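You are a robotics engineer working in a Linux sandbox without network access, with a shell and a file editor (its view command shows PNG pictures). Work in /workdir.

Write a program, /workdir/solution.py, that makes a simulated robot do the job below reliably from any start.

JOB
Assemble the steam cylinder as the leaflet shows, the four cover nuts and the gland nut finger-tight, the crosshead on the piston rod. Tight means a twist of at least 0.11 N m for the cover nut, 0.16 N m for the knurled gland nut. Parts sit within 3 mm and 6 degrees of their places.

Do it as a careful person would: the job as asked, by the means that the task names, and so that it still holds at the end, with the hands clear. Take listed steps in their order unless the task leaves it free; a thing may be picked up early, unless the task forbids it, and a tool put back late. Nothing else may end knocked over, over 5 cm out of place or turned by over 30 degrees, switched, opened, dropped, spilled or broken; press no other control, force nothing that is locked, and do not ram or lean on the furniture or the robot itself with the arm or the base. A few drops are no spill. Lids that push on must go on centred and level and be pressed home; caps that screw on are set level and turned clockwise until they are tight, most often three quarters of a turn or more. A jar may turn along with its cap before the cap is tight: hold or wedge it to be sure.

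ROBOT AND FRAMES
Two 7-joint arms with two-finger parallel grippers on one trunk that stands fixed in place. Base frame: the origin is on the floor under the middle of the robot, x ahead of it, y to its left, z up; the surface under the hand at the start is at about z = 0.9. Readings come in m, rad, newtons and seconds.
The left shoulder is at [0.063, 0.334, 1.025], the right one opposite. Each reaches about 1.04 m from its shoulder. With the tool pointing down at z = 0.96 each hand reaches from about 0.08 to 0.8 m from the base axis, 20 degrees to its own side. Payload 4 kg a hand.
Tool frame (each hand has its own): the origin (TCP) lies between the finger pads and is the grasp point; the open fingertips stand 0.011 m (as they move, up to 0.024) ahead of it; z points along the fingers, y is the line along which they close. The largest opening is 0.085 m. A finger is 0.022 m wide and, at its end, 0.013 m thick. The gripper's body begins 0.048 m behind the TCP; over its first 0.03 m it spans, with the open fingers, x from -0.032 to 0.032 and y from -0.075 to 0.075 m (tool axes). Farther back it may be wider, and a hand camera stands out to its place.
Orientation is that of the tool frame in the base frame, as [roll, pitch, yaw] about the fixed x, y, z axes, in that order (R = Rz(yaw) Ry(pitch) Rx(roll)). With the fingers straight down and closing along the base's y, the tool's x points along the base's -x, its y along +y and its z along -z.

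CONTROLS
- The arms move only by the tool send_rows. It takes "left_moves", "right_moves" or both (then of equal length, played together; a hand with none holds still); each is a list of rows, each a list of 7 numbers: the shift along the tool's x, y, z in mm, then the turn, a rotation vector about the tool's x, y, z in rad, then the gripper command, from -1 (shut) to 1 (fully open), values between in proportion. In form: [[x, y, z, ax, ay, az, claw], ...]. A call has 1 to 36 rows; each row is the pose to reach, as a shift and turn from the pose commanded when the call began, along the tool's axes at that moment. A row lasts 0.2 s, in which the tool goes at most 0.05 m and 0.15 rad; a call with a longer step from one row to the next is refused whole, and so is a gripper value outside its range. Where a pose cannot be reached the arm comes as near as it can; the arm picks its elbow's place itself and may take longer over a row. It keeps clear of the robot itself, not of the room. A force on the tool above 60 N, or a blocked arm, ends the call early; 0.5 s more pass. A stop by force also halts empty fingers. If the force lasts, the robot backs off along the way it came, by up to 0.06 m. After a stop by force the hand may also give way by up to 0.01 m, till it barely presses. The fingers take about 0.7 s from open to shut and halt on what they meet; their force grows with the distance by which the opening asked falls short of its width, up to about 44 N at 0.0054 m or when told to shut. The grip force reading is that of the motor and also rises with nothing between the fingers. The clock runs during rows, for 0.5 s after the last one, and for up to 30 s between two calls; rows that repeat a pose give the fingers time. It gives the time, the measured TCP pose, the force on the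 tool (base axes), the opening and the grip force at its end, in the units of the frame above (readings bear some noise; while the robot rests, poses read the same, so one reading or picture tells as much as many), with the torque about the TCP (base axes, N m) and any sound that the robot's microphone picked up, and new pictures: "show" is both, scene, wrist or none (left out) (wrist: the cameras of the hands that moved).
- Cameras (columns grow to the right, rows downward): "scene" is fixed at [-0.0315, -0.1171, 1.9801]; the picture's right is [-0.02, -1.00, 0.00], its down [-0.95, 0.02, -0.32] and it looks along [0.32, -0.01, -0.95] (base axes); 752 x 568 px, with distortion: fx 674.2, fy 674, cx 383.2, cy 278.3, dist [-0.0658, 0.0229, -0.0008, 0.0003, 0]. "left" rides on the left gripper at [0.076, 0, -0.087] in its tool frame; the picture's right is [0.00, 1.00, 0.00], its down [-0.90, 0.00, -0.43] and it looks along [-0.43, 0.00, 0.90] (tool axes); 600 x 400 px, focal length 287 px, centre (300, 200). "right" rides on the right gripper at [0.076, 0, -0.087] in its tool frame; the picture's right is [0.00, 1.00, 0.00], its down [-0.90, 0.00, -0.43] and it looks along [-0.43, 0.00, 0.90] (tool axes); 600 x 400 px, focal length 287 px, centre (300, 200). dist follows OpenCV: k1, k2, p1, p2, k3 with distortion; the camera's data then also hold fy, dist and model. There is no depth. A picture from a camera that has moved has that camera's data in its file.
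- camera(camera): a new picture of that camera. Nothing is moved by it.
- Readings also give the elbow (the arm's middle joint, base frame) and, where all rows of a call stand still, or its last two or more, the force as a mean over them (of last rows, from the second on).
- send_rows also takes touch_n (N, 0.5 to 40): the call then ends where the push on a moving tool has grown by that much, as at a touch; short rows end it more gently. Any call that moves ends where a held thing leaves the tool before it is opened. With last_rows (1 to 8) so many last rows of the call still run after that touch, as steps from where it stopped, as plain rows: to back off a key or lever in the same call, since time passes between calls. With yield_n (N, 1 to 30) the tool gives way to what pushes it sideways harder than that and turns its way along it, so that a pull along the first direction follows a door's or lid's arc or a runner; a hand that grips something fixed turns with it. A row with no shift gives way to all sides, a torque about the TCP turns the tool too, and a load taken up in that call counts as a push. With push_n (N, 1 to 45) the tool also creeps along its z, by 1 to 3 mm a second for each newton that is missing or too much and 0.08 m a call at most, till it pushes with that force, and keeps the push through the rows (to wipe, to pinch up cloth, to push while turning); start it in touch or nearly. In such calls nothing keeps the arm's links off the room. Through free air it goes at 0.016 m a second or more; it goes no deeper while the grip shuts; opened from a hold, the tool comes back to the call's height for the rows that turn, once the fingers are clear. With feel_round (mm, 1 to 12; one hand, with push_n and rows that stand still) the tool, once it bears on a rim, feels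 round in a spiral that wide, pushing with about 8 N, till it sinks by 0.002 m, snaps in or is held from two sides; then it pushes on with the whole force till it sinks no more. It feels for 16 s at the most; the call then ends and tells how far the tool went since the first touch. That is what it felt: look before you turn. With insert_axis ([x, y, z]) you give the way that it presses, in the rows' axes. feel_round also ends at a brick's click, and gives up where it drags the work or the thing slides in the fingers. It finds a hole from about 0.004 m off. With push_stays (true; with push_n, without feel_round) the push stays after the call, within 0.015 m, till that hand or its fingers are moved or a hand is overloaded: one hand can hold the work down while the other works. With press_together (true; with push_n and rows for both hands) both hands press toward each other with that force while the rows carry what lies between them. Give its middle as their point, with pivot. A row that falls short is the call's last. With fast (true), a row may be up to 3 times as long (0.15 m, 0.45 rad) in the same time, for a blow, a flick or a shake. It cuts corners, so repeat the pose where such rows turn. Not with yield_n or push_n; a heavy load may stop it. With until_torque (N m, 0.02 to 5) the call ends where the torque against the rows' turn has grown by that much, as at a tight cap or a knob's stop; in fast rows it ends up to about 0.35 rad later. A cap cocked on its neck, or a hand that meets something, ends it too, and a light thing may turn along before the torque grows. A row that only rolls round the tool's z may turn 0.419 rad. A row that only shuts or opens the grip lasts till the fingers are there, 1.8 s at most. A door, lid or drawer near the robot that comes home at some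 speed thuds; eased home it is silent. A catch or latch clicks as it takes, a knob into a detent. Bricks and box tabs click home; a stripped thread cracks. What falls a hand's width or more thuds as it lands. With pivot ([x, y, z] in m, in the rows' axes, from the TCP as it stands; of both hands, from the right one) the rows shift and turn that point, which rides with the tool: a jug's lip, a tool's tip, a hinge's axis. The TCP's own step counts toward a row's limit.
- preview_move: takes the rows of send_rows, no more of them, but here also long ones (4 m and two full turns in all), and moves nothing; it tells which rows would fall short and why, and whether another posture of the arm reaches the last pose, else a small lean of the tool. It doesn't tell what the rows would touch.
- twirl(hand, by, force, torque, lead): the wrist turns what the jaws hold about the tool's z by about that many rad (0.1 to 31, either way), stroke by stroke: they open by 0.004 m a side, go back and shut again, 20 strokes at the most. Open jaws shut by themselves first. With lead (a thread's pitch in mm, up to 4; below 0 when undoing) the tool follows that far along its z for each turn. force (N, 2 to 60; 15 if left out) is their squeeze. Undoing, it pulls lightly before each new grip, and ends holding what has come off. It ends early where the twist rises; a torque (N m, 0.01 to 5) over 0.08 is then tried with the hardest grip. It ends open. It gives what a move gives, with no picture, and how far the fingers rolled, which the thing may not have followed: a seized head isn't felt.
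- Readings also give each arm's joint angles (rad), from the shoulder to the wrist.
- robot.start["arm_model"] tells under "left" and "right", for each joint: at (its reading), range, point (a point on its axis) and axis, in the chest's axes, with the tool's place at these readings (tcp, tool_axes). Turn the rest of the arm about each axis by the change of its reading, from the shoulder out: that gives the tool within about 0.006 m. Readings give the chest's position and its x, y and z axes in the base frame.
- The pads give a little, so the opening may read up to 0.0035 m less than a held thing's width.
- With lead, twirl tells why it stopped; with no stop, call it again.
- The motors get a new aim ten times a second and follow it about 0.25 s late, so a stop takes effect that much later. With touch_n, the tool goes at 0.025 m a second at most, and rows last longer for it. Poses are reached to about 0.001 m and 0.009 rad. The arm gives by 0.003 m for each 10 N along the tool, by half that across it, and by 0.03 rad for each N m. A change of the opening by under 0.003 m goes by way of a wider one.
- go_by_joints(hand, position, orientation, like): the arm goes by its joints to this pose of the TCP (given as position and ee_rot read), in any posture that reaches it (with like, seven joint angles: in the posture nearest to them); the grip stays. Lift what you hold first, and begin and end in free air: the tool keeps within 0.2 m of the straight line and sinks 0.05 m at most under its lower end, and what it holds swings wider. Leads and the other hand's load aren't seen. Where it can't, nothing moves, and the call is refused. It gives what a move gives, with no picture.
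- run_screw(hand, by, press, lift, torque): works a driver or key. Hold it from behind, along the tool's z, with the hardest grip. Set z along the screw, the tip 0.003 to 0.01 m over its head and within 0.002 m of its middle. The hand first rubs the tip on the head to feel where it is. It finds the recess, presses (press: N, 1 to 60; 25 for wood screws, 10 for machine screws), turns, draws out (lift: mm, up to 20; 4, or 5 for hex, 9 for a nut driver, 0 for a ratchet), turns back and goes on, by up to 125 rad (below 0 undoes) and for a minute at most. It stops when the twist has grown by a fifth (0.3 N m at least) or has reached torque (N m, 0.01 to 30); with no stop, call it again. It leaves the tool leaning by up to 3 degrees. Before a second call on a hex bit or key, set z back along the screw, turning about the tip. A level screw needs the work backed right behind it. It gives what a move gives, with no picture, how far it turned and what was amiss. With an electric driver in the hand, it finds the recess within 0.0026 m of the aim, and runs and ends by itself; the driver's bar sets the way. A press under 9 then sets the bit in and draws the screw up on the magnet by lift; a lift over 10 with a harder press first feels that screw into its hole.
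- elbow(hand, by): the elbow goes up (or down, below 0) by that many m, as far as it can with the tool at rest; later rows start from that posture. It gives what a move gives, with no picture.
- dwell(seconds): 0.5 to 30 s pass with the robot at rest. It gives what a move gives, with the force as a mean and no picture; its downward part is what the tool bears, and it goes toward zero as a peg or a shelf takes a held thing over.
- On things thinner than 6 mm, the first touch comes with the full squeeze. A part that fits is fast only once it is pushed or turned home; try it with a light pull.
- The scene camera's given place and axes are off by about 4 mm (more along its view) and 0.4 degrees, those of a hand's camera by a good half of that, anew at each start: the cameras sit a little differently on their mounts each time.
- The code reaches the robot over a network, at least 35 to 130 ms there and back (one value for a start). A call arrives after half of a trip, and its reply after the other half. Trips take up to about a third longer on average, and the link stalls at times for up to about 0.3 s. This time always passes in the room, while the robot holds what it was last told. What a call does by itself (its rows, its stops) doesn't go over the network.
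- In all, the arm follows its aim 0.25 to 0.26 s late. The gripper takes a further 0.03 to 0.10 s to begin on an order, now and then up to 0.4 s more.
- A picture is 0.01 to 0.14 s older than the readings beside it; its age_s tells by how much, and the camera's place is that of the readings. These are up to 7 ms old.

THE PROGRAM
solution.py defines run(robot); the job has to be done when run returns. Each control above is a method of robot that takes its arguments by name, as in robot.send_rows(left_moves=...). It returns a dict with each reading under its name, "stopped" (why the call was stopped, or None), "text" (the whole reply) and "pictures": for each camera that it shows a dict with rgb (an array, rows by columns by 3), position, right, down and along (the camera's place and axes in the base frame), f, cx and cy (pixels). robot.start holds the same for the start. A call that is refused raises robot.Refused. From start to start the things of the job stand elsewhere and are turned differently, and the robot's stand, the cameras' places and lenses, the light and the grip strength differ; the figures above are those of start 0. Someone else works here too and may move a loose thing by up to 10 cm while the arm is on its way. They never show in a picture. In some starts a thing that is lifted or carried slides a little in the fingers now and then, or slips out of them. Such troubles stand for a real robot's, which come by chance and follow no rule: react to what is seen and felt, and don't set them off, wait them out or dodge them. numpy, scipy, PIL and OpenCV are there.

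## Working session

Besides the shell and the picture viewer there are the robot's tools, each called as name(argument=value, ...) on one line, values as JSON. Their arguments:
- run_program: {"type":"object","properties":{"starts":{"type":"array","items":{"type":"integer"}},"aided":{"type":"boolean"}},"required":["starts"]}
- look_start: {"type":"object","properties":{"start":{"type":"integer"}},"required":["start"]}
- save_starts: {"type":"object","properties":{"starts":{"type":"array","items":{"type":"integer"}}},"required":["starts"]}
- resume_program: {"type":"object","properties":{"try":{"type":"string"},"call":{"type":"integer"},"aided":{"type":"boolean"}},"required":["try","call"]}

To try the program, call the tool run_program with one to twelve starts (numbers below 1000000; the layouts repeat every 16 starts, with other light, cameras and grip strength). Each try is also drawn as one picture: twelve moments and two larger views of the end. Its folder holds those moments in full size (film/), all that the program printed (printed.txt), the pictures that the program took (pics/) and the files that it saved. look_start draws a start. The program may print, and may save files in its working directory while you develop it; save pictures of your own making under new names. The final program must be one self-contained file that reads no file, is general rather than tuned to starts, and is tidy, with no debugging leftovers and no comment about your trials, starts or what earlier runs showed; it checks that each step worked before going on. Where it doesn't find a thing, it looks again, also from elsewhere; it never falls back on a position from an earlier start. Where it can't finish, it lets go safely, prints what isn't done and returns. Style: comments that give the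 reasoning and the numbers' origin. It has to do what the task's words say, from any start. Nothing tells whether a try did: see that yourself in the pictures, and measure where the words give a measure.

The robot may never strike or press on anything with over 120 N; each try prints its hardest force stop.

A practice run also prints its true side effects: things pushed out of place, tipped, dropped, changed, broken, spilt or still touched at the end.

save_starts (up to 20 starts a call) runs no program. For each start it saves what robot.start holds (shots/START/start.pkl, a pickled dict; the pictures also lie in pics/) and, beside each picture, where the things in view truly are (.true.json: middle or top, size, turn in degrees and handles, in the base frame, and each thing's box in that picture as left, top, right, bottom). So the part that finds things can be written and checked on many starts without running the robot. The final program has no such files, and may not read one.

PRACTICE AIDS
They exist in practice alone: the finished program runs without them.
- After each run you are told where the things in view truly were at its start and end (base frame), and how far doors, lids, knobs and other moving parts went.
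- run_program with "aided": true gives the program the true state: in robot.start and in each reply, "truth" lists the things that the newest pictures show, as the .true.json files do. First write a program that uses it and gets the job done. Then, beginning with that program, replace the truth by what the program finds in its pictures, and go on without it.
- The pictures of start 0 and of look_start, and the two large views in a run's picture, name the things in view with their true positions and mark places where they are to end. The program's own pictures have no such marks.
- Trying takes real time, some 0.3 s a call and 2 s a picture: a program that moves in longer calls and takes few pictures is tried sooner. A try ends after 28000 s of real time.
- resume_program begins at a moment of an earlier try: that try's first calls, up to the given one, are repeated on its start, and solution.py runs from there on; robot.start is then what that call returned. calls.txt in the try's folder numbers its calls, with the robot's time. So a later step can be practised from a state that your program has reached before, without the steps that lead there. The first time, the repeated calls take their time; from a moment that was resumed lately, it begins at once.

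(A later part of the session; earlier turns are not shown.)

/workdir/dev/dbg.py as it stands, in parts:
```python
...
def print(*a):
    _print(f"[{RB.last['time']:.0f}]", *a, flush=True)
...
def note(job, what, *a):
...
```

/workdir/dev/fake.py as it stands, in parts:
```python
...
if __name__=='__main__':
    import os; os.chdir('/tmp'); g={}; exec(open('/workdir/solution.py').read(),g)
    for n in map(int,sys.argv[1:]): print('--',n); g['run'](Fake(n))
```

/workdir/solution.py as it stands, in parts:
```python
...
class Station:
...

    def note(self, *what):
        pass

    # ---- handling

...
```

```bash
cd /workdir && cat src/g_job.py
```

```text
# ------------------------------------------------------------------------------------ the job

# Heights above the bench, measured on the cylinder and by assembling it (m).
FLANGE, STUD_TOP, BORE_BOTTOM, ROD_TOP = 0.100, 0.127, 0.022, 0.167
COVER_SEAT, COVER_TOP, BOX_TOP = 0.098, 0.113, 0.143
NUT_START, GLAND_START, GLAND_SEAT, CROSSHEAD_SEAT = 0.122, 0.139, 0.133, 0.151
PITCH = 1.5 * MM
# The twists asked for, plus three times the scatter of the mean reading. The weakest grip slips at 0.24.
NUT_TWIST, GLAND_TWIST = 0.11 + 0.065, 0.16 + 0.065


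class Assembly(Station):
    """The steps of the leaflet. Each finds its part in the left hand and leaves the hand clear."""

    def seat(self, height, at=np.zeros(3), yaw=0.0):
        return self.cylinder.frame @ pose(at + height * Z, turn(yaw * Z))

    def bring(self, seats, gate):
        """Carry the held part to 15 mm above the height at which it first meets something, over the
        handiest of some equally good seats. Gives that seat."""
        arm = self.left

        def tools(seat):
            tool = seat @ np.linalg.inv(arm.held.frame)
            return [arm.canted(shifted(tool, (self.place(0, 0, gate + 0.015) - seat[:3, 3]) * Z)), tool]

        for seat in sorted(seats, key=lambda seat: abs(arm.roll_of(tools(seat)[0]) - arm.roll_of(arm.aim))):
            try:
                if arm.reaches(tools(seat)).all() and arm.travel(tools(seat)[0]):
                    if not self.sight_held(arm, HELD):
                        raise Trouble(f"the {arm.held.shape.name} has shifted or tipped in the fingers")
                    return seat
            except Trouble:
                # Lost right above its seat, it may well have fallen into place, as the next check will show.
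                if arm.holds() or length((arm.tool - tools(seat)[0])[:2, 3]) > 0.012:
                    raise
                return seat
        raise Trouble(f"there is no clear way to the cylinder with the {arm.held.shape.name}")

    def slide_on(self, seat, gates, force, slack=6 * MM):
        """Lower the held part till its underside is at the seat. `gates` are the heights at which it
        may catch on an edge: just above each the hand is set right, and on one it feels round. It counts
        as down within `slack`, or in the end within a third of the last gate: it may slide in the fingers."""
        arm, name = self.left, self.left.held.shape.name

        def gap():
            return carried(arm.tool, arm.held.frame[:3, 3])[2] - seat[2, 3]

        def tool(above, yaw=0.0):
            return shifted(seat, above * Z) @ spun(yaw) @ np.linalg.inv(arm.held.frame)

        heights = [self.place(0, 0, gate)[2] - seat[2, 3] for gate in gates]
        try:
            arm.check_hold()
            arm.line(tool(heights[0] + 4 * MM), step=5 * MM, touch_n=force)
            for gate, after in zip(heights, heights[1:] + [-6 * MM]):
                for yaw in np.array([0, 0, 1.2, -1.2]) * DEG:
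                    arm.settle(tool(gate + 4 * MM, yaw), arm.held.frame[:3, 3])
                    depth = gap() - after - 4 * MM
                    if arm.touch(-depth * Z, force) and gap() > max(after + 5 * MM, slack):
                        arm.check_hold()
                        arm.feel_round(force + 2)
                        arm.touch(-max(gap() - after - 4 * MM, MM) * Z, force)
                    arm.check_hold()
                    self.note("slide", gate, gap())
                    if gap() < max(after + 6 * MM, slack):
                        break
                if gap() > max(after + 6 * MM, slack, gate / 3):
                    raise Trouble(f"the {name} sticks {gap() / MM:.0f} mm above its place")
        except Trouble:
            if arm.holds():         # else it may well have fallen into place, as the next check will show
                arm.withdraw(heights[0] + 0.015 - gap())
                raise

    def let_go(self, seat, rise):
        """Open, count the part as fitted, and lift the hand clear."""
        part = Thing(self.left.held.shape, seat)
        self.left.release()
        self.bench.things.append(part)
        self.fitted.append(part)
        self.left.withdraw(rise)
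        return part

    def not_fitted(self, part, why):
        """Count a part as lost again; gives the trouble to be raised."""
        self.fitted.remove(part)
        self.bench.things.remove(part)
        return Trouble(f"the {part.shape.name} {why}", part.middle)

    def confirm(self, part):
        """Pictures from two or more sides must show the part within 2 mm and 4 degrees of its seat."""
        views, bearing = [], np.arctan2(*(self.cylinder.middle - part.middle)[1::-1])
        for swing in (-0.8, 0.8, 2.4, -2.4):
            view = self.left.look_at(part.middle, bearing + swing, 0.22, 35 * DEG)
            views += [view] if view else []
            if len(views) >= 2:
                seen = refine(part, views, self.bench, LEANING)
                self.note("seated", seen, part)
                askew = turn_between(part.frame, seen.frame)[:3 if part.shape.period else 2]
                if (seen.score > FAINT and length(seen.middle - part.middle) < 2 * MM and length(askew) < 4 * DEG
                        and (part.shape is not GASKET or is_copper(part, views, self.bench))):
                    return
        raise self.not_fitted(part, "does not sit in its place")

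    def fit_gasket(self):
        seat = self.bring([self.seat(FLANGE, yaw=quarter * np.pi / 2) for quarter in range(4)], STUD_TOP)
        # The fingertips reach below the gasket and must stop short of the flange, so it drops the rest.
        below = fingertip(self.left.width) - self.left.held.frame[2, 3]
        self.slide_on(shifted(seat, (max(below, 0) + 4 * MM) * Z), [STUD_TOP], 3)
        self.confirm(self.let_go(seat, 0.04))

    def fit_piston(self):
        seat = self.bring([self.seat(BORE_BOTTOM, yaw=yaw) for yaw in np.arange(8) * np.pi / 4], STUD_TOP)
        self.slide_on(seat, [FLANGE], 8, slack=0.012)
        self.confirm(self.let_go(seat, HOVER))
        self.bench.headroom = self.bench.height + CROSSHEAD.height + 0.015

    def fit_cover(self):
        seat = self.bring([self.seat(COVER_SEAT, yaw=quarter * np.pi / 2) for quarter in range(4)], ROD_TOP)
        self.slide_on(seat, [ROD_TOP, STUD_TOP - 3 * MM], 8, slack=2.5 * MM)
        self.confirm(self.let_go(seat, 0.06))

    def tighten(self, torque):
        """Turn the nut between the open fingers on by small steps, till three readings in a row come to
        `torque` on average. False if it still runs freely, or if the pads ride over its corners first."""
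        arm, twists = self.left, []
        idle = arm.twist(4)
        arm.grip(0.0)
        for step in range(14):
            arm.roll(3 * DEG)
            twists.append(arm.twist(1) - idle)
            self.note("tight", step, idle, twists[-1])
            if sum(twists[-3:]) > 3 * torque:
                return True
            if step > 5 and twists[-1] < torque / 4:
                break
        return False

    def screw(self, nut, start, sweep, torque):
        """Run the nut down in strokes of `sweep` from the tool pose `start`, tighten it, and lift
        the hand clear. Gives how far it has gone down its thread."""
        arm, width, turned = self.left, self.left.pinch.width, 0.0
        # If it fell from the fingers on the way down, it may lie under them.
        if length((start - arm.aim)[:3, 3]) > 8 * MM and not arm.line(start, step=2 * MM, touch_n=5):
            arm.withdraw(0.06)
            raise self.not_fitted(nut, "has missed its thread")
        arm.settle(start)
        for stroke in range(int(10 * 2 * np.pi / sweep)):   # the longest thread has six turns
            # A light grip for the first turn, which lets the nut find its thread.
            arm.grip(width - 2.5 * MM if turned < 2 * np.pi else 0.0)
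            if not width - 1.5 * MM < arm.width < width + 3.5 * MM:
                break
            # A stop takes effect late, and the hand then swings back: this only finds the seat.
            free = arm.roll(sweep, PITCH * sweep / (2 * np.pi), until_torque=0.15)
            self.note("stroke", stroke, free)
            angle = arm.roll_of(arm.aim) - arm.roll_of(start)
            turned += angle
            arm.grip(width + 8 * MM)
            if not free:
                arm.unwind(start @ spun(angle % (60 * DEG)))        # back by whole faces of a hexagon
                tight = self.tighten(torque)
                arm.grip(width + 8 * MM)
                if tight:
                    nut.frame = pose(nut.frame[:3, 3], arm.aim[:3, :3] @ FINGERS_DOWN @ turn(np.pi / 2 * Z))
                    arm.withdraw(0.06)
                    return PITCH * turned / (2 * np.pi)
            arm.unwind(start)
        arm.grip(width + 8 * MM)
        arm.withdraw(0.06)
        raise self.not_fitted(nut, "has not taken to its thread")

    def fit_nut(self):
        """The nuts go on crosswise. The knuckles would meet the piston rod if the fingers closed
        toward it, so each stroke runs from 60 degrees before the tangent to 60 degrees past it."""
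        arm = self.left
        stud = STUDS[[0, 2, 1, 3][sum(part.shape is NUT for part in self.fitted)]] * MM
        bearing, sweep = np.arctan2(stud[1], stud[0]), 120 * DEG
        starts = [self.seat(COVER_TOP + 3 * MM + fingertip(0.017), stud, bearing + side + sweep / 2)
                  @ pose(rotation=FINGERS_DOWN) for side in (0, np.pi)]
        start = min(starts, key=lambda start: abs(arm.roll_of(start @ spun(sweep / 2))))
        seat = pose(self.place(*stud[:2], NUT_START), start[:3, :3] @ arm.held.frame[:3, :3])
        self.slide_on(self.bring([seat], STUD_TOP), [STUD_TOP], 3, slack=2.5 * MM)
        nut = self.let_go(shifted(seat, (COVER_TOP - NUT_START) * Z), 0.0)
        if self.screw(nut, start, sweep, NUT_TWIST) < NUT_START - COVER_TOP - PITCH:
            self.confirm(nut)

    def fit_packing(self):
        """A bush or ring is taken down the rod to the stuffing box, let fall in, and pressed flush."""
        arm = self.left
        seat = self.bring([self.seat(BOX_TOP, yaw=yaw) for yaw in np.arange(8) * np.pi / 4], ROD_TOP)
        self.slide_on(seat, [ROD_TOP], 3)
        dropped = not arm.holds()
        part = self.let_go(shifted(seat, -0.01 * Z), 0.012)
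        if dropped:                 # it has gone down the rod, unless it is to be found elsewhere
            self.bench.things.remove(part)
            known = self.loose()
            for search in (lambda: self.look_round(part.middle), self.look_everywhere):
                search()
                if not self.missing(part.shape) and any(
                        new not in known and new.score > CLEAR for new in self.loose(part.shape)):
                    self.fitted.remove(part)
                    raise Trouble(f"the {part.shape.name} has fallen beside the rod")
            self.bench.things.append(part)
        else:
            self.press_packing()

    def press_packing(self):
        """Press on its face till the fingertips rest on the stuffing box. If it has caught on the
        rim, let it and the rod come free, and press again from other sides."""
        arm = self.left
        above = self.seat(BOX_TOP + 0.012 + fingertip(0.017)) @ pose(rotation=FINGERS_DOWN)
        for force in (8, 8, 14, 20, 25):
            arm.grip(0.017)         # just round the rod
            arm.touch(-0.018 * Z, force)
            proud = arm.tool[2, 3] - fingertip(arm.width) - self.place(0, 0, BOX_TOP)[2]
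            self.note("proud", proud)
            if proud < 3 * MM:
                return arm.withdraw(0.045)
            arm.grip(0.033)
            arm.withdraw(0.012 - proud)
            roll = arm.roll_of(arm.aim)
            arm.settle(arm.with_roll(above, roll - np.copysign(60 * DEG, roll)))
        arm.withdraw(0.045)
        raise Hopeless(f"the packing stands {proud / MM:.0f} mm out of the stuffing box")

    def fit_gland(self):
        arm, sweep = self.left, 280 * DEG
        start = arm.with_roll(self.seat(GLAND_START - 2 * MM + fingertip(0.045)) @ pose(rotation=FINGERS_DOWN),
                              -sweep / 2)
        seat = pose(self.place(0, 0, GLAND_START), start[:3, :3] @ arm.held.frame[:3, :3])
        self.slide_on(self.bring([seat], ROD_TOP), [ROD_TOP - 0.01], 4)
        gland = self.let_go(shifted(seat, (GLAND_SEAT - GLAND_START) * Z), 0.0)
        self.screw(gland, start, sweep, GLAND_TWIST)
        self.confirm(gland)

    def fit_crosshead(self):
        """The leaflet shows it with its pin hole toward the cylinder's port face."""
        seat = self.bring([self.seat(CROSSHEAD_SEAT, yaw=yaw) for yaw in (np.pi / 2, -np.pi / 2)], ROD_TOP)
        self.slide_on(seat, [ROD_TOP], 6)
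        if self.left.holds():
            self.left.touch(-5 * MM * Z, 12)
        self.confirm(self.let_go(seat, 0.05))

    def clear_surroundings(self):
        """Once the cover is on, the hand no longer fits beside the cylinder: move such parts first."""
        covered = Bench()
        for _ in range(12):
            covered.things = self.bench.things + [Thing(COVER, self.seat(COVER_SEAT))]
            for part in sorted(self.loose(), key=lambda part: -length(part.middle - self.cylinder.middle)):
                if part.shape is not COVER and length((part.middle - self.cylinder.middle)[:2]) < 0.16:
                    grasp = best_grasp([self.left], part, covered, only_square=True)
                    if grasp is None or grasp.cost > 5:
                        self.shift_out(part)
                        break
            else:
                return

    def attempt(self, shape, step):
        """Fetch the part, if any, and do the step; what goes wrong is cleared up and tried again."""
        trouble = None
        for self.tries in range(8):
            try:
                if trouble:
                    self.recover(trouble.place)
                if shape:
                    self.fetch(shape)
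                return step()
            except Trouble as new:
                trouble = new
                print(f"trying again: {trouble}")
        raise Hopeless(str(trouble))

    def finish(self):
        """Set down what is held and take both hands away."""
        for arm in self.arms:
            try:
                if arm.held and arm.holds():
                    self.set_down(arm)
                arm.park()
            except Exception as fault:
                print(f"while clearing away: {fault}")


def run(robot):
    job = Assembly(robot)
    steps = ([("finding the things", None, job.survey),
              ("gasket", GASKET, job.fit_gasket), ("piston", PISTON, job.fit_piston),
              ("room round the cylinder", None, job.clear_surroundings), ("back cover", COVER, job.fit_cover)]
             + [(f"cover nut {number}", NUT, job.fit_nut) for number in (1, 2, 3, 4)]
             + [("neck bush", BUSH, job.fit_packing)]
             + [(f"packing ring {number}", RING, job.fit_packing) for number in (1, 2)]
             + [("gland nut", GLAND, job.fit_gland), ("crosshead", CROSSHEAD, job.fit_crosshead)])
    try:
        while steps:
            job.attempt(*steps[0][1:])
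            print(f"done: {steps.pop(0)[0]}")
    except Exception as fault:      # whatever it is, the hands are to be emptied and taken away
        print(f"giving up: {fault}. Not done: {', '.join(step[0] for step in steps)}")
    job.finish()
```

```bash
cd /workdir && cat dev/ed.py dev/lg.py dev/tw.sh; for s in 253 255 257 258; do echo == $s; grep -E "TROUBLE|spy|SOUND|end cpu" runs/044_start$s/log.txt | cut -c1-190 | head -24; done; dev/tw.sh 044_start253 044_start255 044_start257 044_start258
```

```text
def sub(f, a, b, n=1):
    s=open(f).read(); assert s.count(a)>=1, (f,a); assert n!=1 or s.count(a)==1,(f,a,s.count(a)); open(f,'w').write(s.replace(a,b))
def cut(f, a, b, new):
    s=open(f).read(); i=s.index(a); j=s.index(b,i) if b else len(s); open(f,'w').write(s[:i]+new+s[j:])
A,B,C,W,D,E,F,G=['/workdir/src/'+f+'.py' for f in 'a_head b_shapes c_view c_wfit d_arm e_grasp f_station g_job'.split()]
import sys,re
# usage: lg.py run t0 t1 [width]
run,t0,t1=sys.argv[1],float(sys.argv[2]),float(sys.argv[3]); w=int(sys.argv[4]) if len(sys.argv)>4 else 200
for l in open(f'/workdir/runs/{run}/log.txt'):
    m=re.match(r'\[(\d+)\] +(\w+)',l)
    if not m or not t0<=int(m[1])<=t1: continue
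    if m[2] in('slide','measure','seated','grip','took','stroke','tight') and len(sys.argv)<6: continue
    if m[2]=='sight' and len(sys.argv)<6: continue
    l=l.replace(" missing []","").replace(" UNSEEN []","").replace(" GHOST []","").replace('np.float64','').replace('send_rows ','').replace('cover nut','nut').replace('packing ring','ring')
    l=re.sub(r' cpu [\d.]+','',l); l=re.sub(r'(\d\.\d\d)\d+',r'\1',l); l=re.sub(r' +',' ',l)
    if m[2]=='call' and ('go_by' in l or "'touch_n': (" in l) and len(sys.argv)<6: continue
    print(l.rstrip()[:w])
#!/bin/bash
# twists of each tightening
for r in "$@"; do echo -n "$r: "; grep -a "\] tight" runs/$r/log.txt | awk '{ if ($3==0) printf "| "; printf "%s ", $5 }'; echo; done
== 253
[440]    spy {} rel [-2.5 -0.5 16.6] at [528. 347. 951.] tilt 29 w 34.60
[443]    spy {'step': 0.005} rel [-2.7  0.1 16.4] at [529. 346. 989.] tilt 29 w 34.60
[455]    spy {'step': 0.005, 'touch_n': 8} rel [-2.4 -0.3 15.7] at [ 403.   30. 1094.] tilt 2 w 34.60
[456]    spy {'step': 0.01} rel [-2.6  0.4 16.4] at [ 403.   30. 1094.] tilt 2 w 34.60
[462]    spy {'step': 0.002, 'touch_n': 8} rel [-2.5 -0.3 16.7] at [ 404.   31. 1049.] tilt 2 w 34.60
[462]    spy {'step': 0.01} rel [-2.2 -0.3 16.7] at [ 404.   31. 1049.] tilt 2 w 34.60
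[463]    spy {'step': 0.01} rel [-1.9 -0.2 15.8] at [ 404.   30. 1050.] tilt 2 w 34.60
[465]    spy {'step': 0.002, 'touch_n': 8} rel [-1.5 -0.1 15.9] at [ 404.   30. 1046.] tilt 0 w 34.60
[472]    spy {'step': 0.002, 'touch_n': 8} rel [-2.2 -0.1 17.4] at [ 406.   30. 1020.] tilt 0 w 34.60
[1181] TROUBLE the fingers shut to 0 mm on the cover nut pic 85 call 606
[1799] end cpu 197.53 MB 370 pics 124 calls 955
== 255
[262]    spy {} rel [-1.4 -0.4 16.8] at [520. 258. 946.] tilt 29 w 34.60
[264]    spy {'step': 0.005} rel [-1.3  0.5 17. ] at [520. 257. 988.] tilt 29 w 34.60
[269]    spy {'step': 0.005, 'touch_n': 8} rel [-1.4 -0.5 17.5] at [ 456.   28. 1094.] tilt 0 w 34.60
[270]    spy {'step': 0.01} rel [-1.  -0.  16.7] at [ 455.   29. 1094.] tilt 0 w 34.60
[275]    spy {'step': 0.002, 'touch_n': 8} rel [-1.5  0.5 17.1] at [ 455.   30. 1050.] tilt 0 w 34.60
[276]    spy {'step': 0.01} rel [-1.8 -0.3 17.2] at [ 456.   30. 1050.] tilt 0 w 34.60
[277]    spy {'step': 0.01} rel [-0.8  0.4 17. ] at [ 455.   29. 1050.] tilt 0 w 34.60
[278]    spy {'step': 0.01} rel [-1.1  0.1 17.1] at [ 455.   29. 1050.] tilt 0 w 34.60
[281]    spy {'step': 0.002, 'touch_n': 8} rel [-1.   0.2 17.6] at [ 455.   29. 1020.] tilt 0 w 34.60
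[1451] end cpu 120.94 MB 384 pics 100 calls 843
== 257
[274]    spy {} rel [-0.5  0.1 19.4] at [460. 559. 945.] tilt 28 w 34.90
[277]    spy {'step': 0.005} rel [-0.2  0.5 19.2] at [461. 559. 987.] tilt 29 w 34.50
[284]    spy {'step': 0.005, 'touch_n': 8} rel [-0.4  0.2 19.7] at [ 355.  231. 1093.] tilt 0 w 34.50
[284]    spy {'step': 0.01} rel [-0.4  0.2 19.3] at [ 355.  231. 1093.] tilt 0 w 34.50
[290]    spy {'step': 0.002, 'touch_n': 8} rel [-0.7 -0.1 19.6] at [ 356.  231. 1052.] tilt 1 w 34.50
[290]    spy {'step': 0.01} rel [-0.1 -0.5 19.3] at [ 356.  230. 1052.] tilt 0 w 34.50
[291]    spy {'step': 0.01} rel [-0.5  0.1 19.8] at [ 355.  231. 1051.] tilt 1 w 34.50
[295]    spy {'step': 0.002, 'touch_n': 8} rel [-0.4  0.3 20.5] at [ 355.  231. 1020.] tilt 0 w 34.50
[858] TROUBLE the left arm was stopped on its way: stopped in row 8 (left hand): the held thing left the tool; the commanded pose is now the measured one pic 61 call 496
[1130] TROUBLE the neck bush sticks 22 mm above its place pic 73 call 659
[1482] end cpu 80.53 MB 274 pics 100 calls 854
== 258
[235] TROUBLE the cover nut has slipped out of the fingers pic 29 call 107
[304]    spy {} rel [-1.7 -0.  16.7] at [461. 585. 946.] tilt 29 w 34.80
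[306]    spy {'step': 0.005} rel [-1.6  0.4 16.5] at [461. 584. 988.] tilt 29 w 34.30
[314]    spy {'step': 0.005, 'touch_n': 8} rel [-1.9  0.1 16.9] at [ 356.  227. 1094.] tilt 0 w 34.30
[315]    spy {'step': 0.01} rel [-2.3 -0.1 17. ] at [ 356.  228. 1094.] tilt 1 w 34.30
[316]    spy {'step': 0.01} rel [-1.6 -0.5 16.4] at [ 356.  229. 1094.] tilt 1 w 34.30
[321]    spy {'step': 0.002, 'touch_n': 8} rel [-2.4  0.2 16.8] at [ 356.  230. 1050.] tilt 1 w 34.30
[322]    spy {'step': 0.01} rel [-1.4 -0.2 16.3] at [ 356.  228. 1051.] tilt 1 w 34.30
[323]    spy {'step': 0.01} rel [-1.4 -0.5 17. ] at [ 356.  229. 1050.] tilt 1 w 34.30
[326]    spy {'step': 0.002, 'touch_n': 8} rel [-2.3 -0.3 16.4] at [ 356.  229. 1021.] tilt 0 w 34.30
[897] TROUBLE the cover nut has slipped out of the fingers pic 64 call 516
[1420] end cpu 111.88 MB 366 pics 99 calls 823
044_start253: | 0.20 0.20 0.21 | 0.23 0.23 0.23 | 0.21 0.27 0.27 | 0.21 0.21 0.18 | 0.17 0.18 0.27 0.28 
044_start255: | 0.23 0.23 0.23 | 0.14 0.21 0.20 | 0.21 0.20 0.26 | 0.28 0.27 | 0.23 0.28 0.28 
044_start257: | 0.20 0.29 0.22 | 0.20 0.17 0.26 | 0.08 0.22 0.24 | 0.16 0.29 0.24 | 0.12 0.15 0.17 0.24 0.28 
044_start258: | 0.16 0.17 0.27 | 0.25 0.27 0.18 | 0.21 0.25 0.33 | 0.17 0.24 0.28 | 0.25 0.30 0.34 
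```

```bash
cd /workdir && cat > dev/clean.py <<'EOF'
import glob,re,ast
s=''.join(open(f).read() for f in sorted(glob.glob('/workdir/src/*.py')))
s=s.replace("    def note(self, *what):\n        pass\n\n","")
s=re.sub(r'(?m)^ *self\.note\(.*\)\n','',s)
assert 'note(' not in s
open('/workdir/solution.py','w').write(s)
t=ast.parse(s)
defs=[n.name for n in ast.walk(t) if isinstance(n,(ast.FunctionDef,ast.ClassDef))]
for n in t.body:
    if isinstance(n,ast.Assign):
        defs+=[x.id for tg in n.targets for x in ast.walk(tg) if isinstance(x,ast.Name)]
code=re.sub(r'#.*','',s)
print('unused:',[d for d in defs if len(re.findall(r'\b'+d+r'\b',code))<2])
attrs={n.attr for n in ast.walk(t) if isinstance(n,ast.Attribute) and isinstance(n.ctx,ast.Store)}
loads={n.attr for n in ast.walk(t) if isinstance(n,ast.Attribute) and isinstance(n.ctx,ast.Load)}
print('attrs never read:',attrs-loads)
for f in ast.walk(t):
    if isinstance(f,ast.FunctionDef):
        st={n.id for n in ast.walk(f) if isinstance(n,ast.Name) and isinstance(n.ctx,ast.Store)}|{a.arg for a in f.args.args}
        ld={n.id for n in ast.walk(f) if isinstance(n,ast.Name) and isinstance(n.ctx,ast.Load)}
        u=st-ld-{'_','self'}
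        if u: print('unused in',f.name,u)
L=s.split('\n'); print(len(L),'lines; >110:',sum(len(l)>110 for l in L),'>100:',sum(len(l)>100 for l in L))
for i,l in enumerate(L):
    if len(l)>110: print(i+1,len(l),l)
EOF
cat > dev/build.sh <<'EOF'
#!/bin/bash
cd /workdir
if [ "$1" = clean ]; then python3 dev/clean.py; else cat src/*.py dev/dbg.py > solution.py; fi; for f in "${@:2}"; do cat $f >> solution.py; done
python3 -m py_compile solution.py && wc -l solution.py; python3 -m pyflakes solution.py 2>/dev/null | head
EOF
dev/build.sh clean; head -c 1500 runs/044_start253/calls.txt; ls runs/044_start253
```

```text
unused: ['wrapped', 'yaw_of', 'run']
attrs never read: set()
unused in screw {'stroke'}
2061 lines; >110: 25 >100: 176
257 111     [Piece("box", (148.5, 210, 1), (71, 0, 133), turn(-SHEET_SLOPE * Y)), block((2, 192), (-210, 210), (0, 2)),
260 111      block((40, 190), (-205, 205), (0, 60), seen=False), block((135, 190), (-105, 105), (0, 250), seen=False)])
264 113 BYSTANDERS = [Shape("vice", [block((-205, -73), (355, 530), (0, 25)), block((-280, -50), (390, 490), (0, 135))]),
393 111         """Whether something stands between each point and the eye, or within an angle `spare` of that line."""
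400 112                     steps = np.maximum(nearest[close] + spread(thing.shape.reach, thing.shape.reach / 9), 0.012)
625 113     """The ways in which it may lean or lie, on a face or on a corner, and toward more sides the longer it is."""
1072 112         for corners in [[]] * int(direct) + [[self._raised(end, height) for end in ends] for height in heights]:
1147 113             if (frame[2, 3] > self.bench.height + 0.17 and self.bench.clearance([frame], self.cloud())[0] > 0.012
1191 113     GASKET: [Pinch(1, 32.7, 6, [quarter + off for quarter in range(0, 360, 90) for off in (0, -15, 15)], 45.65)],
1289 111                            and np.abs(np.diag(failed[:3, :3].T @ plain.tool[:3, :3])).min() > np.cos(25 * DEG))
1301 112                     and fits_round(grasp, part) and bench.clearance([grasp.tool], cloud, [part])[0] > 0.7 * MM):
1329 119                  for side, lean, roll, quarter in itertools.product(angles, (25, 38, 50), (30, 60), (0, 90, 180, 270))]
1428 111         fits = [refine(Thing(fixture.shape, shifted(fixture.frame, shift)), views, self.bench, RESTING, 4 * MM)
1464 113         views = [arm.look_at(self.place(x + shift, y + shift), azimuth * DEG + 10 * shift, distance, slant * DEG)
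1588 111                 raise Trouble(f"the fingers shut to {width / MM:.0f} mm on the {part.shape.name}", part.middle)
1624 117             yield from (thing.frame[:3, 3] + STAND.height * Z for thing in self.bench.things if thing.shape is STAND)
1625 113         elif shape.reach > 0.05 and is_upright(arm.source) and arm.source.frame[2, 3] < self.bench.height + 0.02:
1637 124                  - 0.1 * np.maximum(0.05 - places[:, 1], 0) - (places[:, 1] < -CROSSING) / 10 + 0.2 * np.minimum(edge, 0.1))
1640 111         worth[(room < shape.half[0] + cell) | (edge < 0.045) | (np.hypot(x, y) < 0.135) | ((x > 0) & (y < 0.1))
1656 117             tool = pointed(tool, unit(tool[:3, 2] * (1, 1, 0)) * np.sin(STEEPEST - DEG) - Z * np.cos(STEEPEST - DEG))
1666 114         for (righting, choosy), place in itertools.product(((True, True), (True, False), (False, False)), places):
1672 114                         or self.bench.distance(carried(part.frame, held.shape.skin) + 4 * MM * Z).min() < 2 * MM):
1694 118         The tips then touch the bench some 9 mm early, and a firm rub or two takes it off. Gives where they rubbed."""
1864 113                 if (seen.score > FAINT and length(seen.middle - part.middle) < 2 * MM and length(askew) < 4 * DEG
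1989 111         start = arm.with_roll(self.seat(GLAND_START - 2 * MM + fingertip(0.045)) @ pose(rotation=FINGERS_DOWN),
2060 solution.py
1 1.0 s send_rows
2 3.2 s send_rows
3 7.5 s go_by_joints
4 8.5 s send_rows
5 10.8 s send_rows
6 12.1 s send_rows
7 12.2 s camera
8 17.8 s send_rows
9 21.8 s send_rows
10 23.3 s elbow
11 23.4 s camera
12 28.4 s send_rows
13 30.2 s elbow
14 33.6 s go_by_joints
15 36.3 s send_rows
16 36.5 s camera
17 39.0 s send_rows
18 39.1 s camera
19 41.7 s send_rows
20 41.8 s camera
21 45.1 s send_rows
22 45.2 s camera
23 48.6 s send_rows
24 49.9 s elbow
25 50.0 s camera
26 53.2 s send_rows
27 53.3 s camera
28 55.4 s send_rows
29 55.6 s camera
30 58.0 s send_rows
31 59.3 s elbow
32 59.4 s camera
33 72.6 s send_rows
34 74.3 s elbow
35 75.5 s send_rows
36 77.7 s go_by_joints
37 81.7 s send_rows
38 81.8 s camera
39 83.9 s send_rows
40 84.0 s camera
41 86.4 s send_rows
42 86.5 s camera
43 91.5 s send_rows
44 92.9 s elbow
45 93.0 s camera
46 96.8 s send_rows
47 96.9 s camera
48 129.1 s send_rows
49 133.3 s send_rows
50 133.4 s camera
51 136.6 s send_rows
52 136.7 s camera
53 137.6 s send_rows
54 139.6 s send_rows
55 140.7 s send_rows
56 140.8 s camera
57 142.8 s send_rows
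58 145.7 s send_rows
59 148.0 s elbow
60 148.8 s send_rows
61 148.9 s camera
62 150.4 s send_rows
63 151.2 s send_rows
64 152.0 s send_rows
65 152.9 s send_rows
66 153.7 s send_rows
67 154.6 s send_rows
68 156.2 s send_rows
69 161.9 s send_rows
70 163.1 s send_rows
71 164.1 s send_rows
72 165.6 s send_rows
73 171.1 s send_rows
74 174.6 s send_rows
75 176.6 s elbow
76 176.7 s camera
77 180.5 s send_rows
78 180.6 s camera
79 183.4calls.txt
film
film.png
log.txt
pics
printed.txt
solution.py
stock31.pkl
stock35.pkl
stock41.pkl
stock83.pkl
stock89.pkl
```

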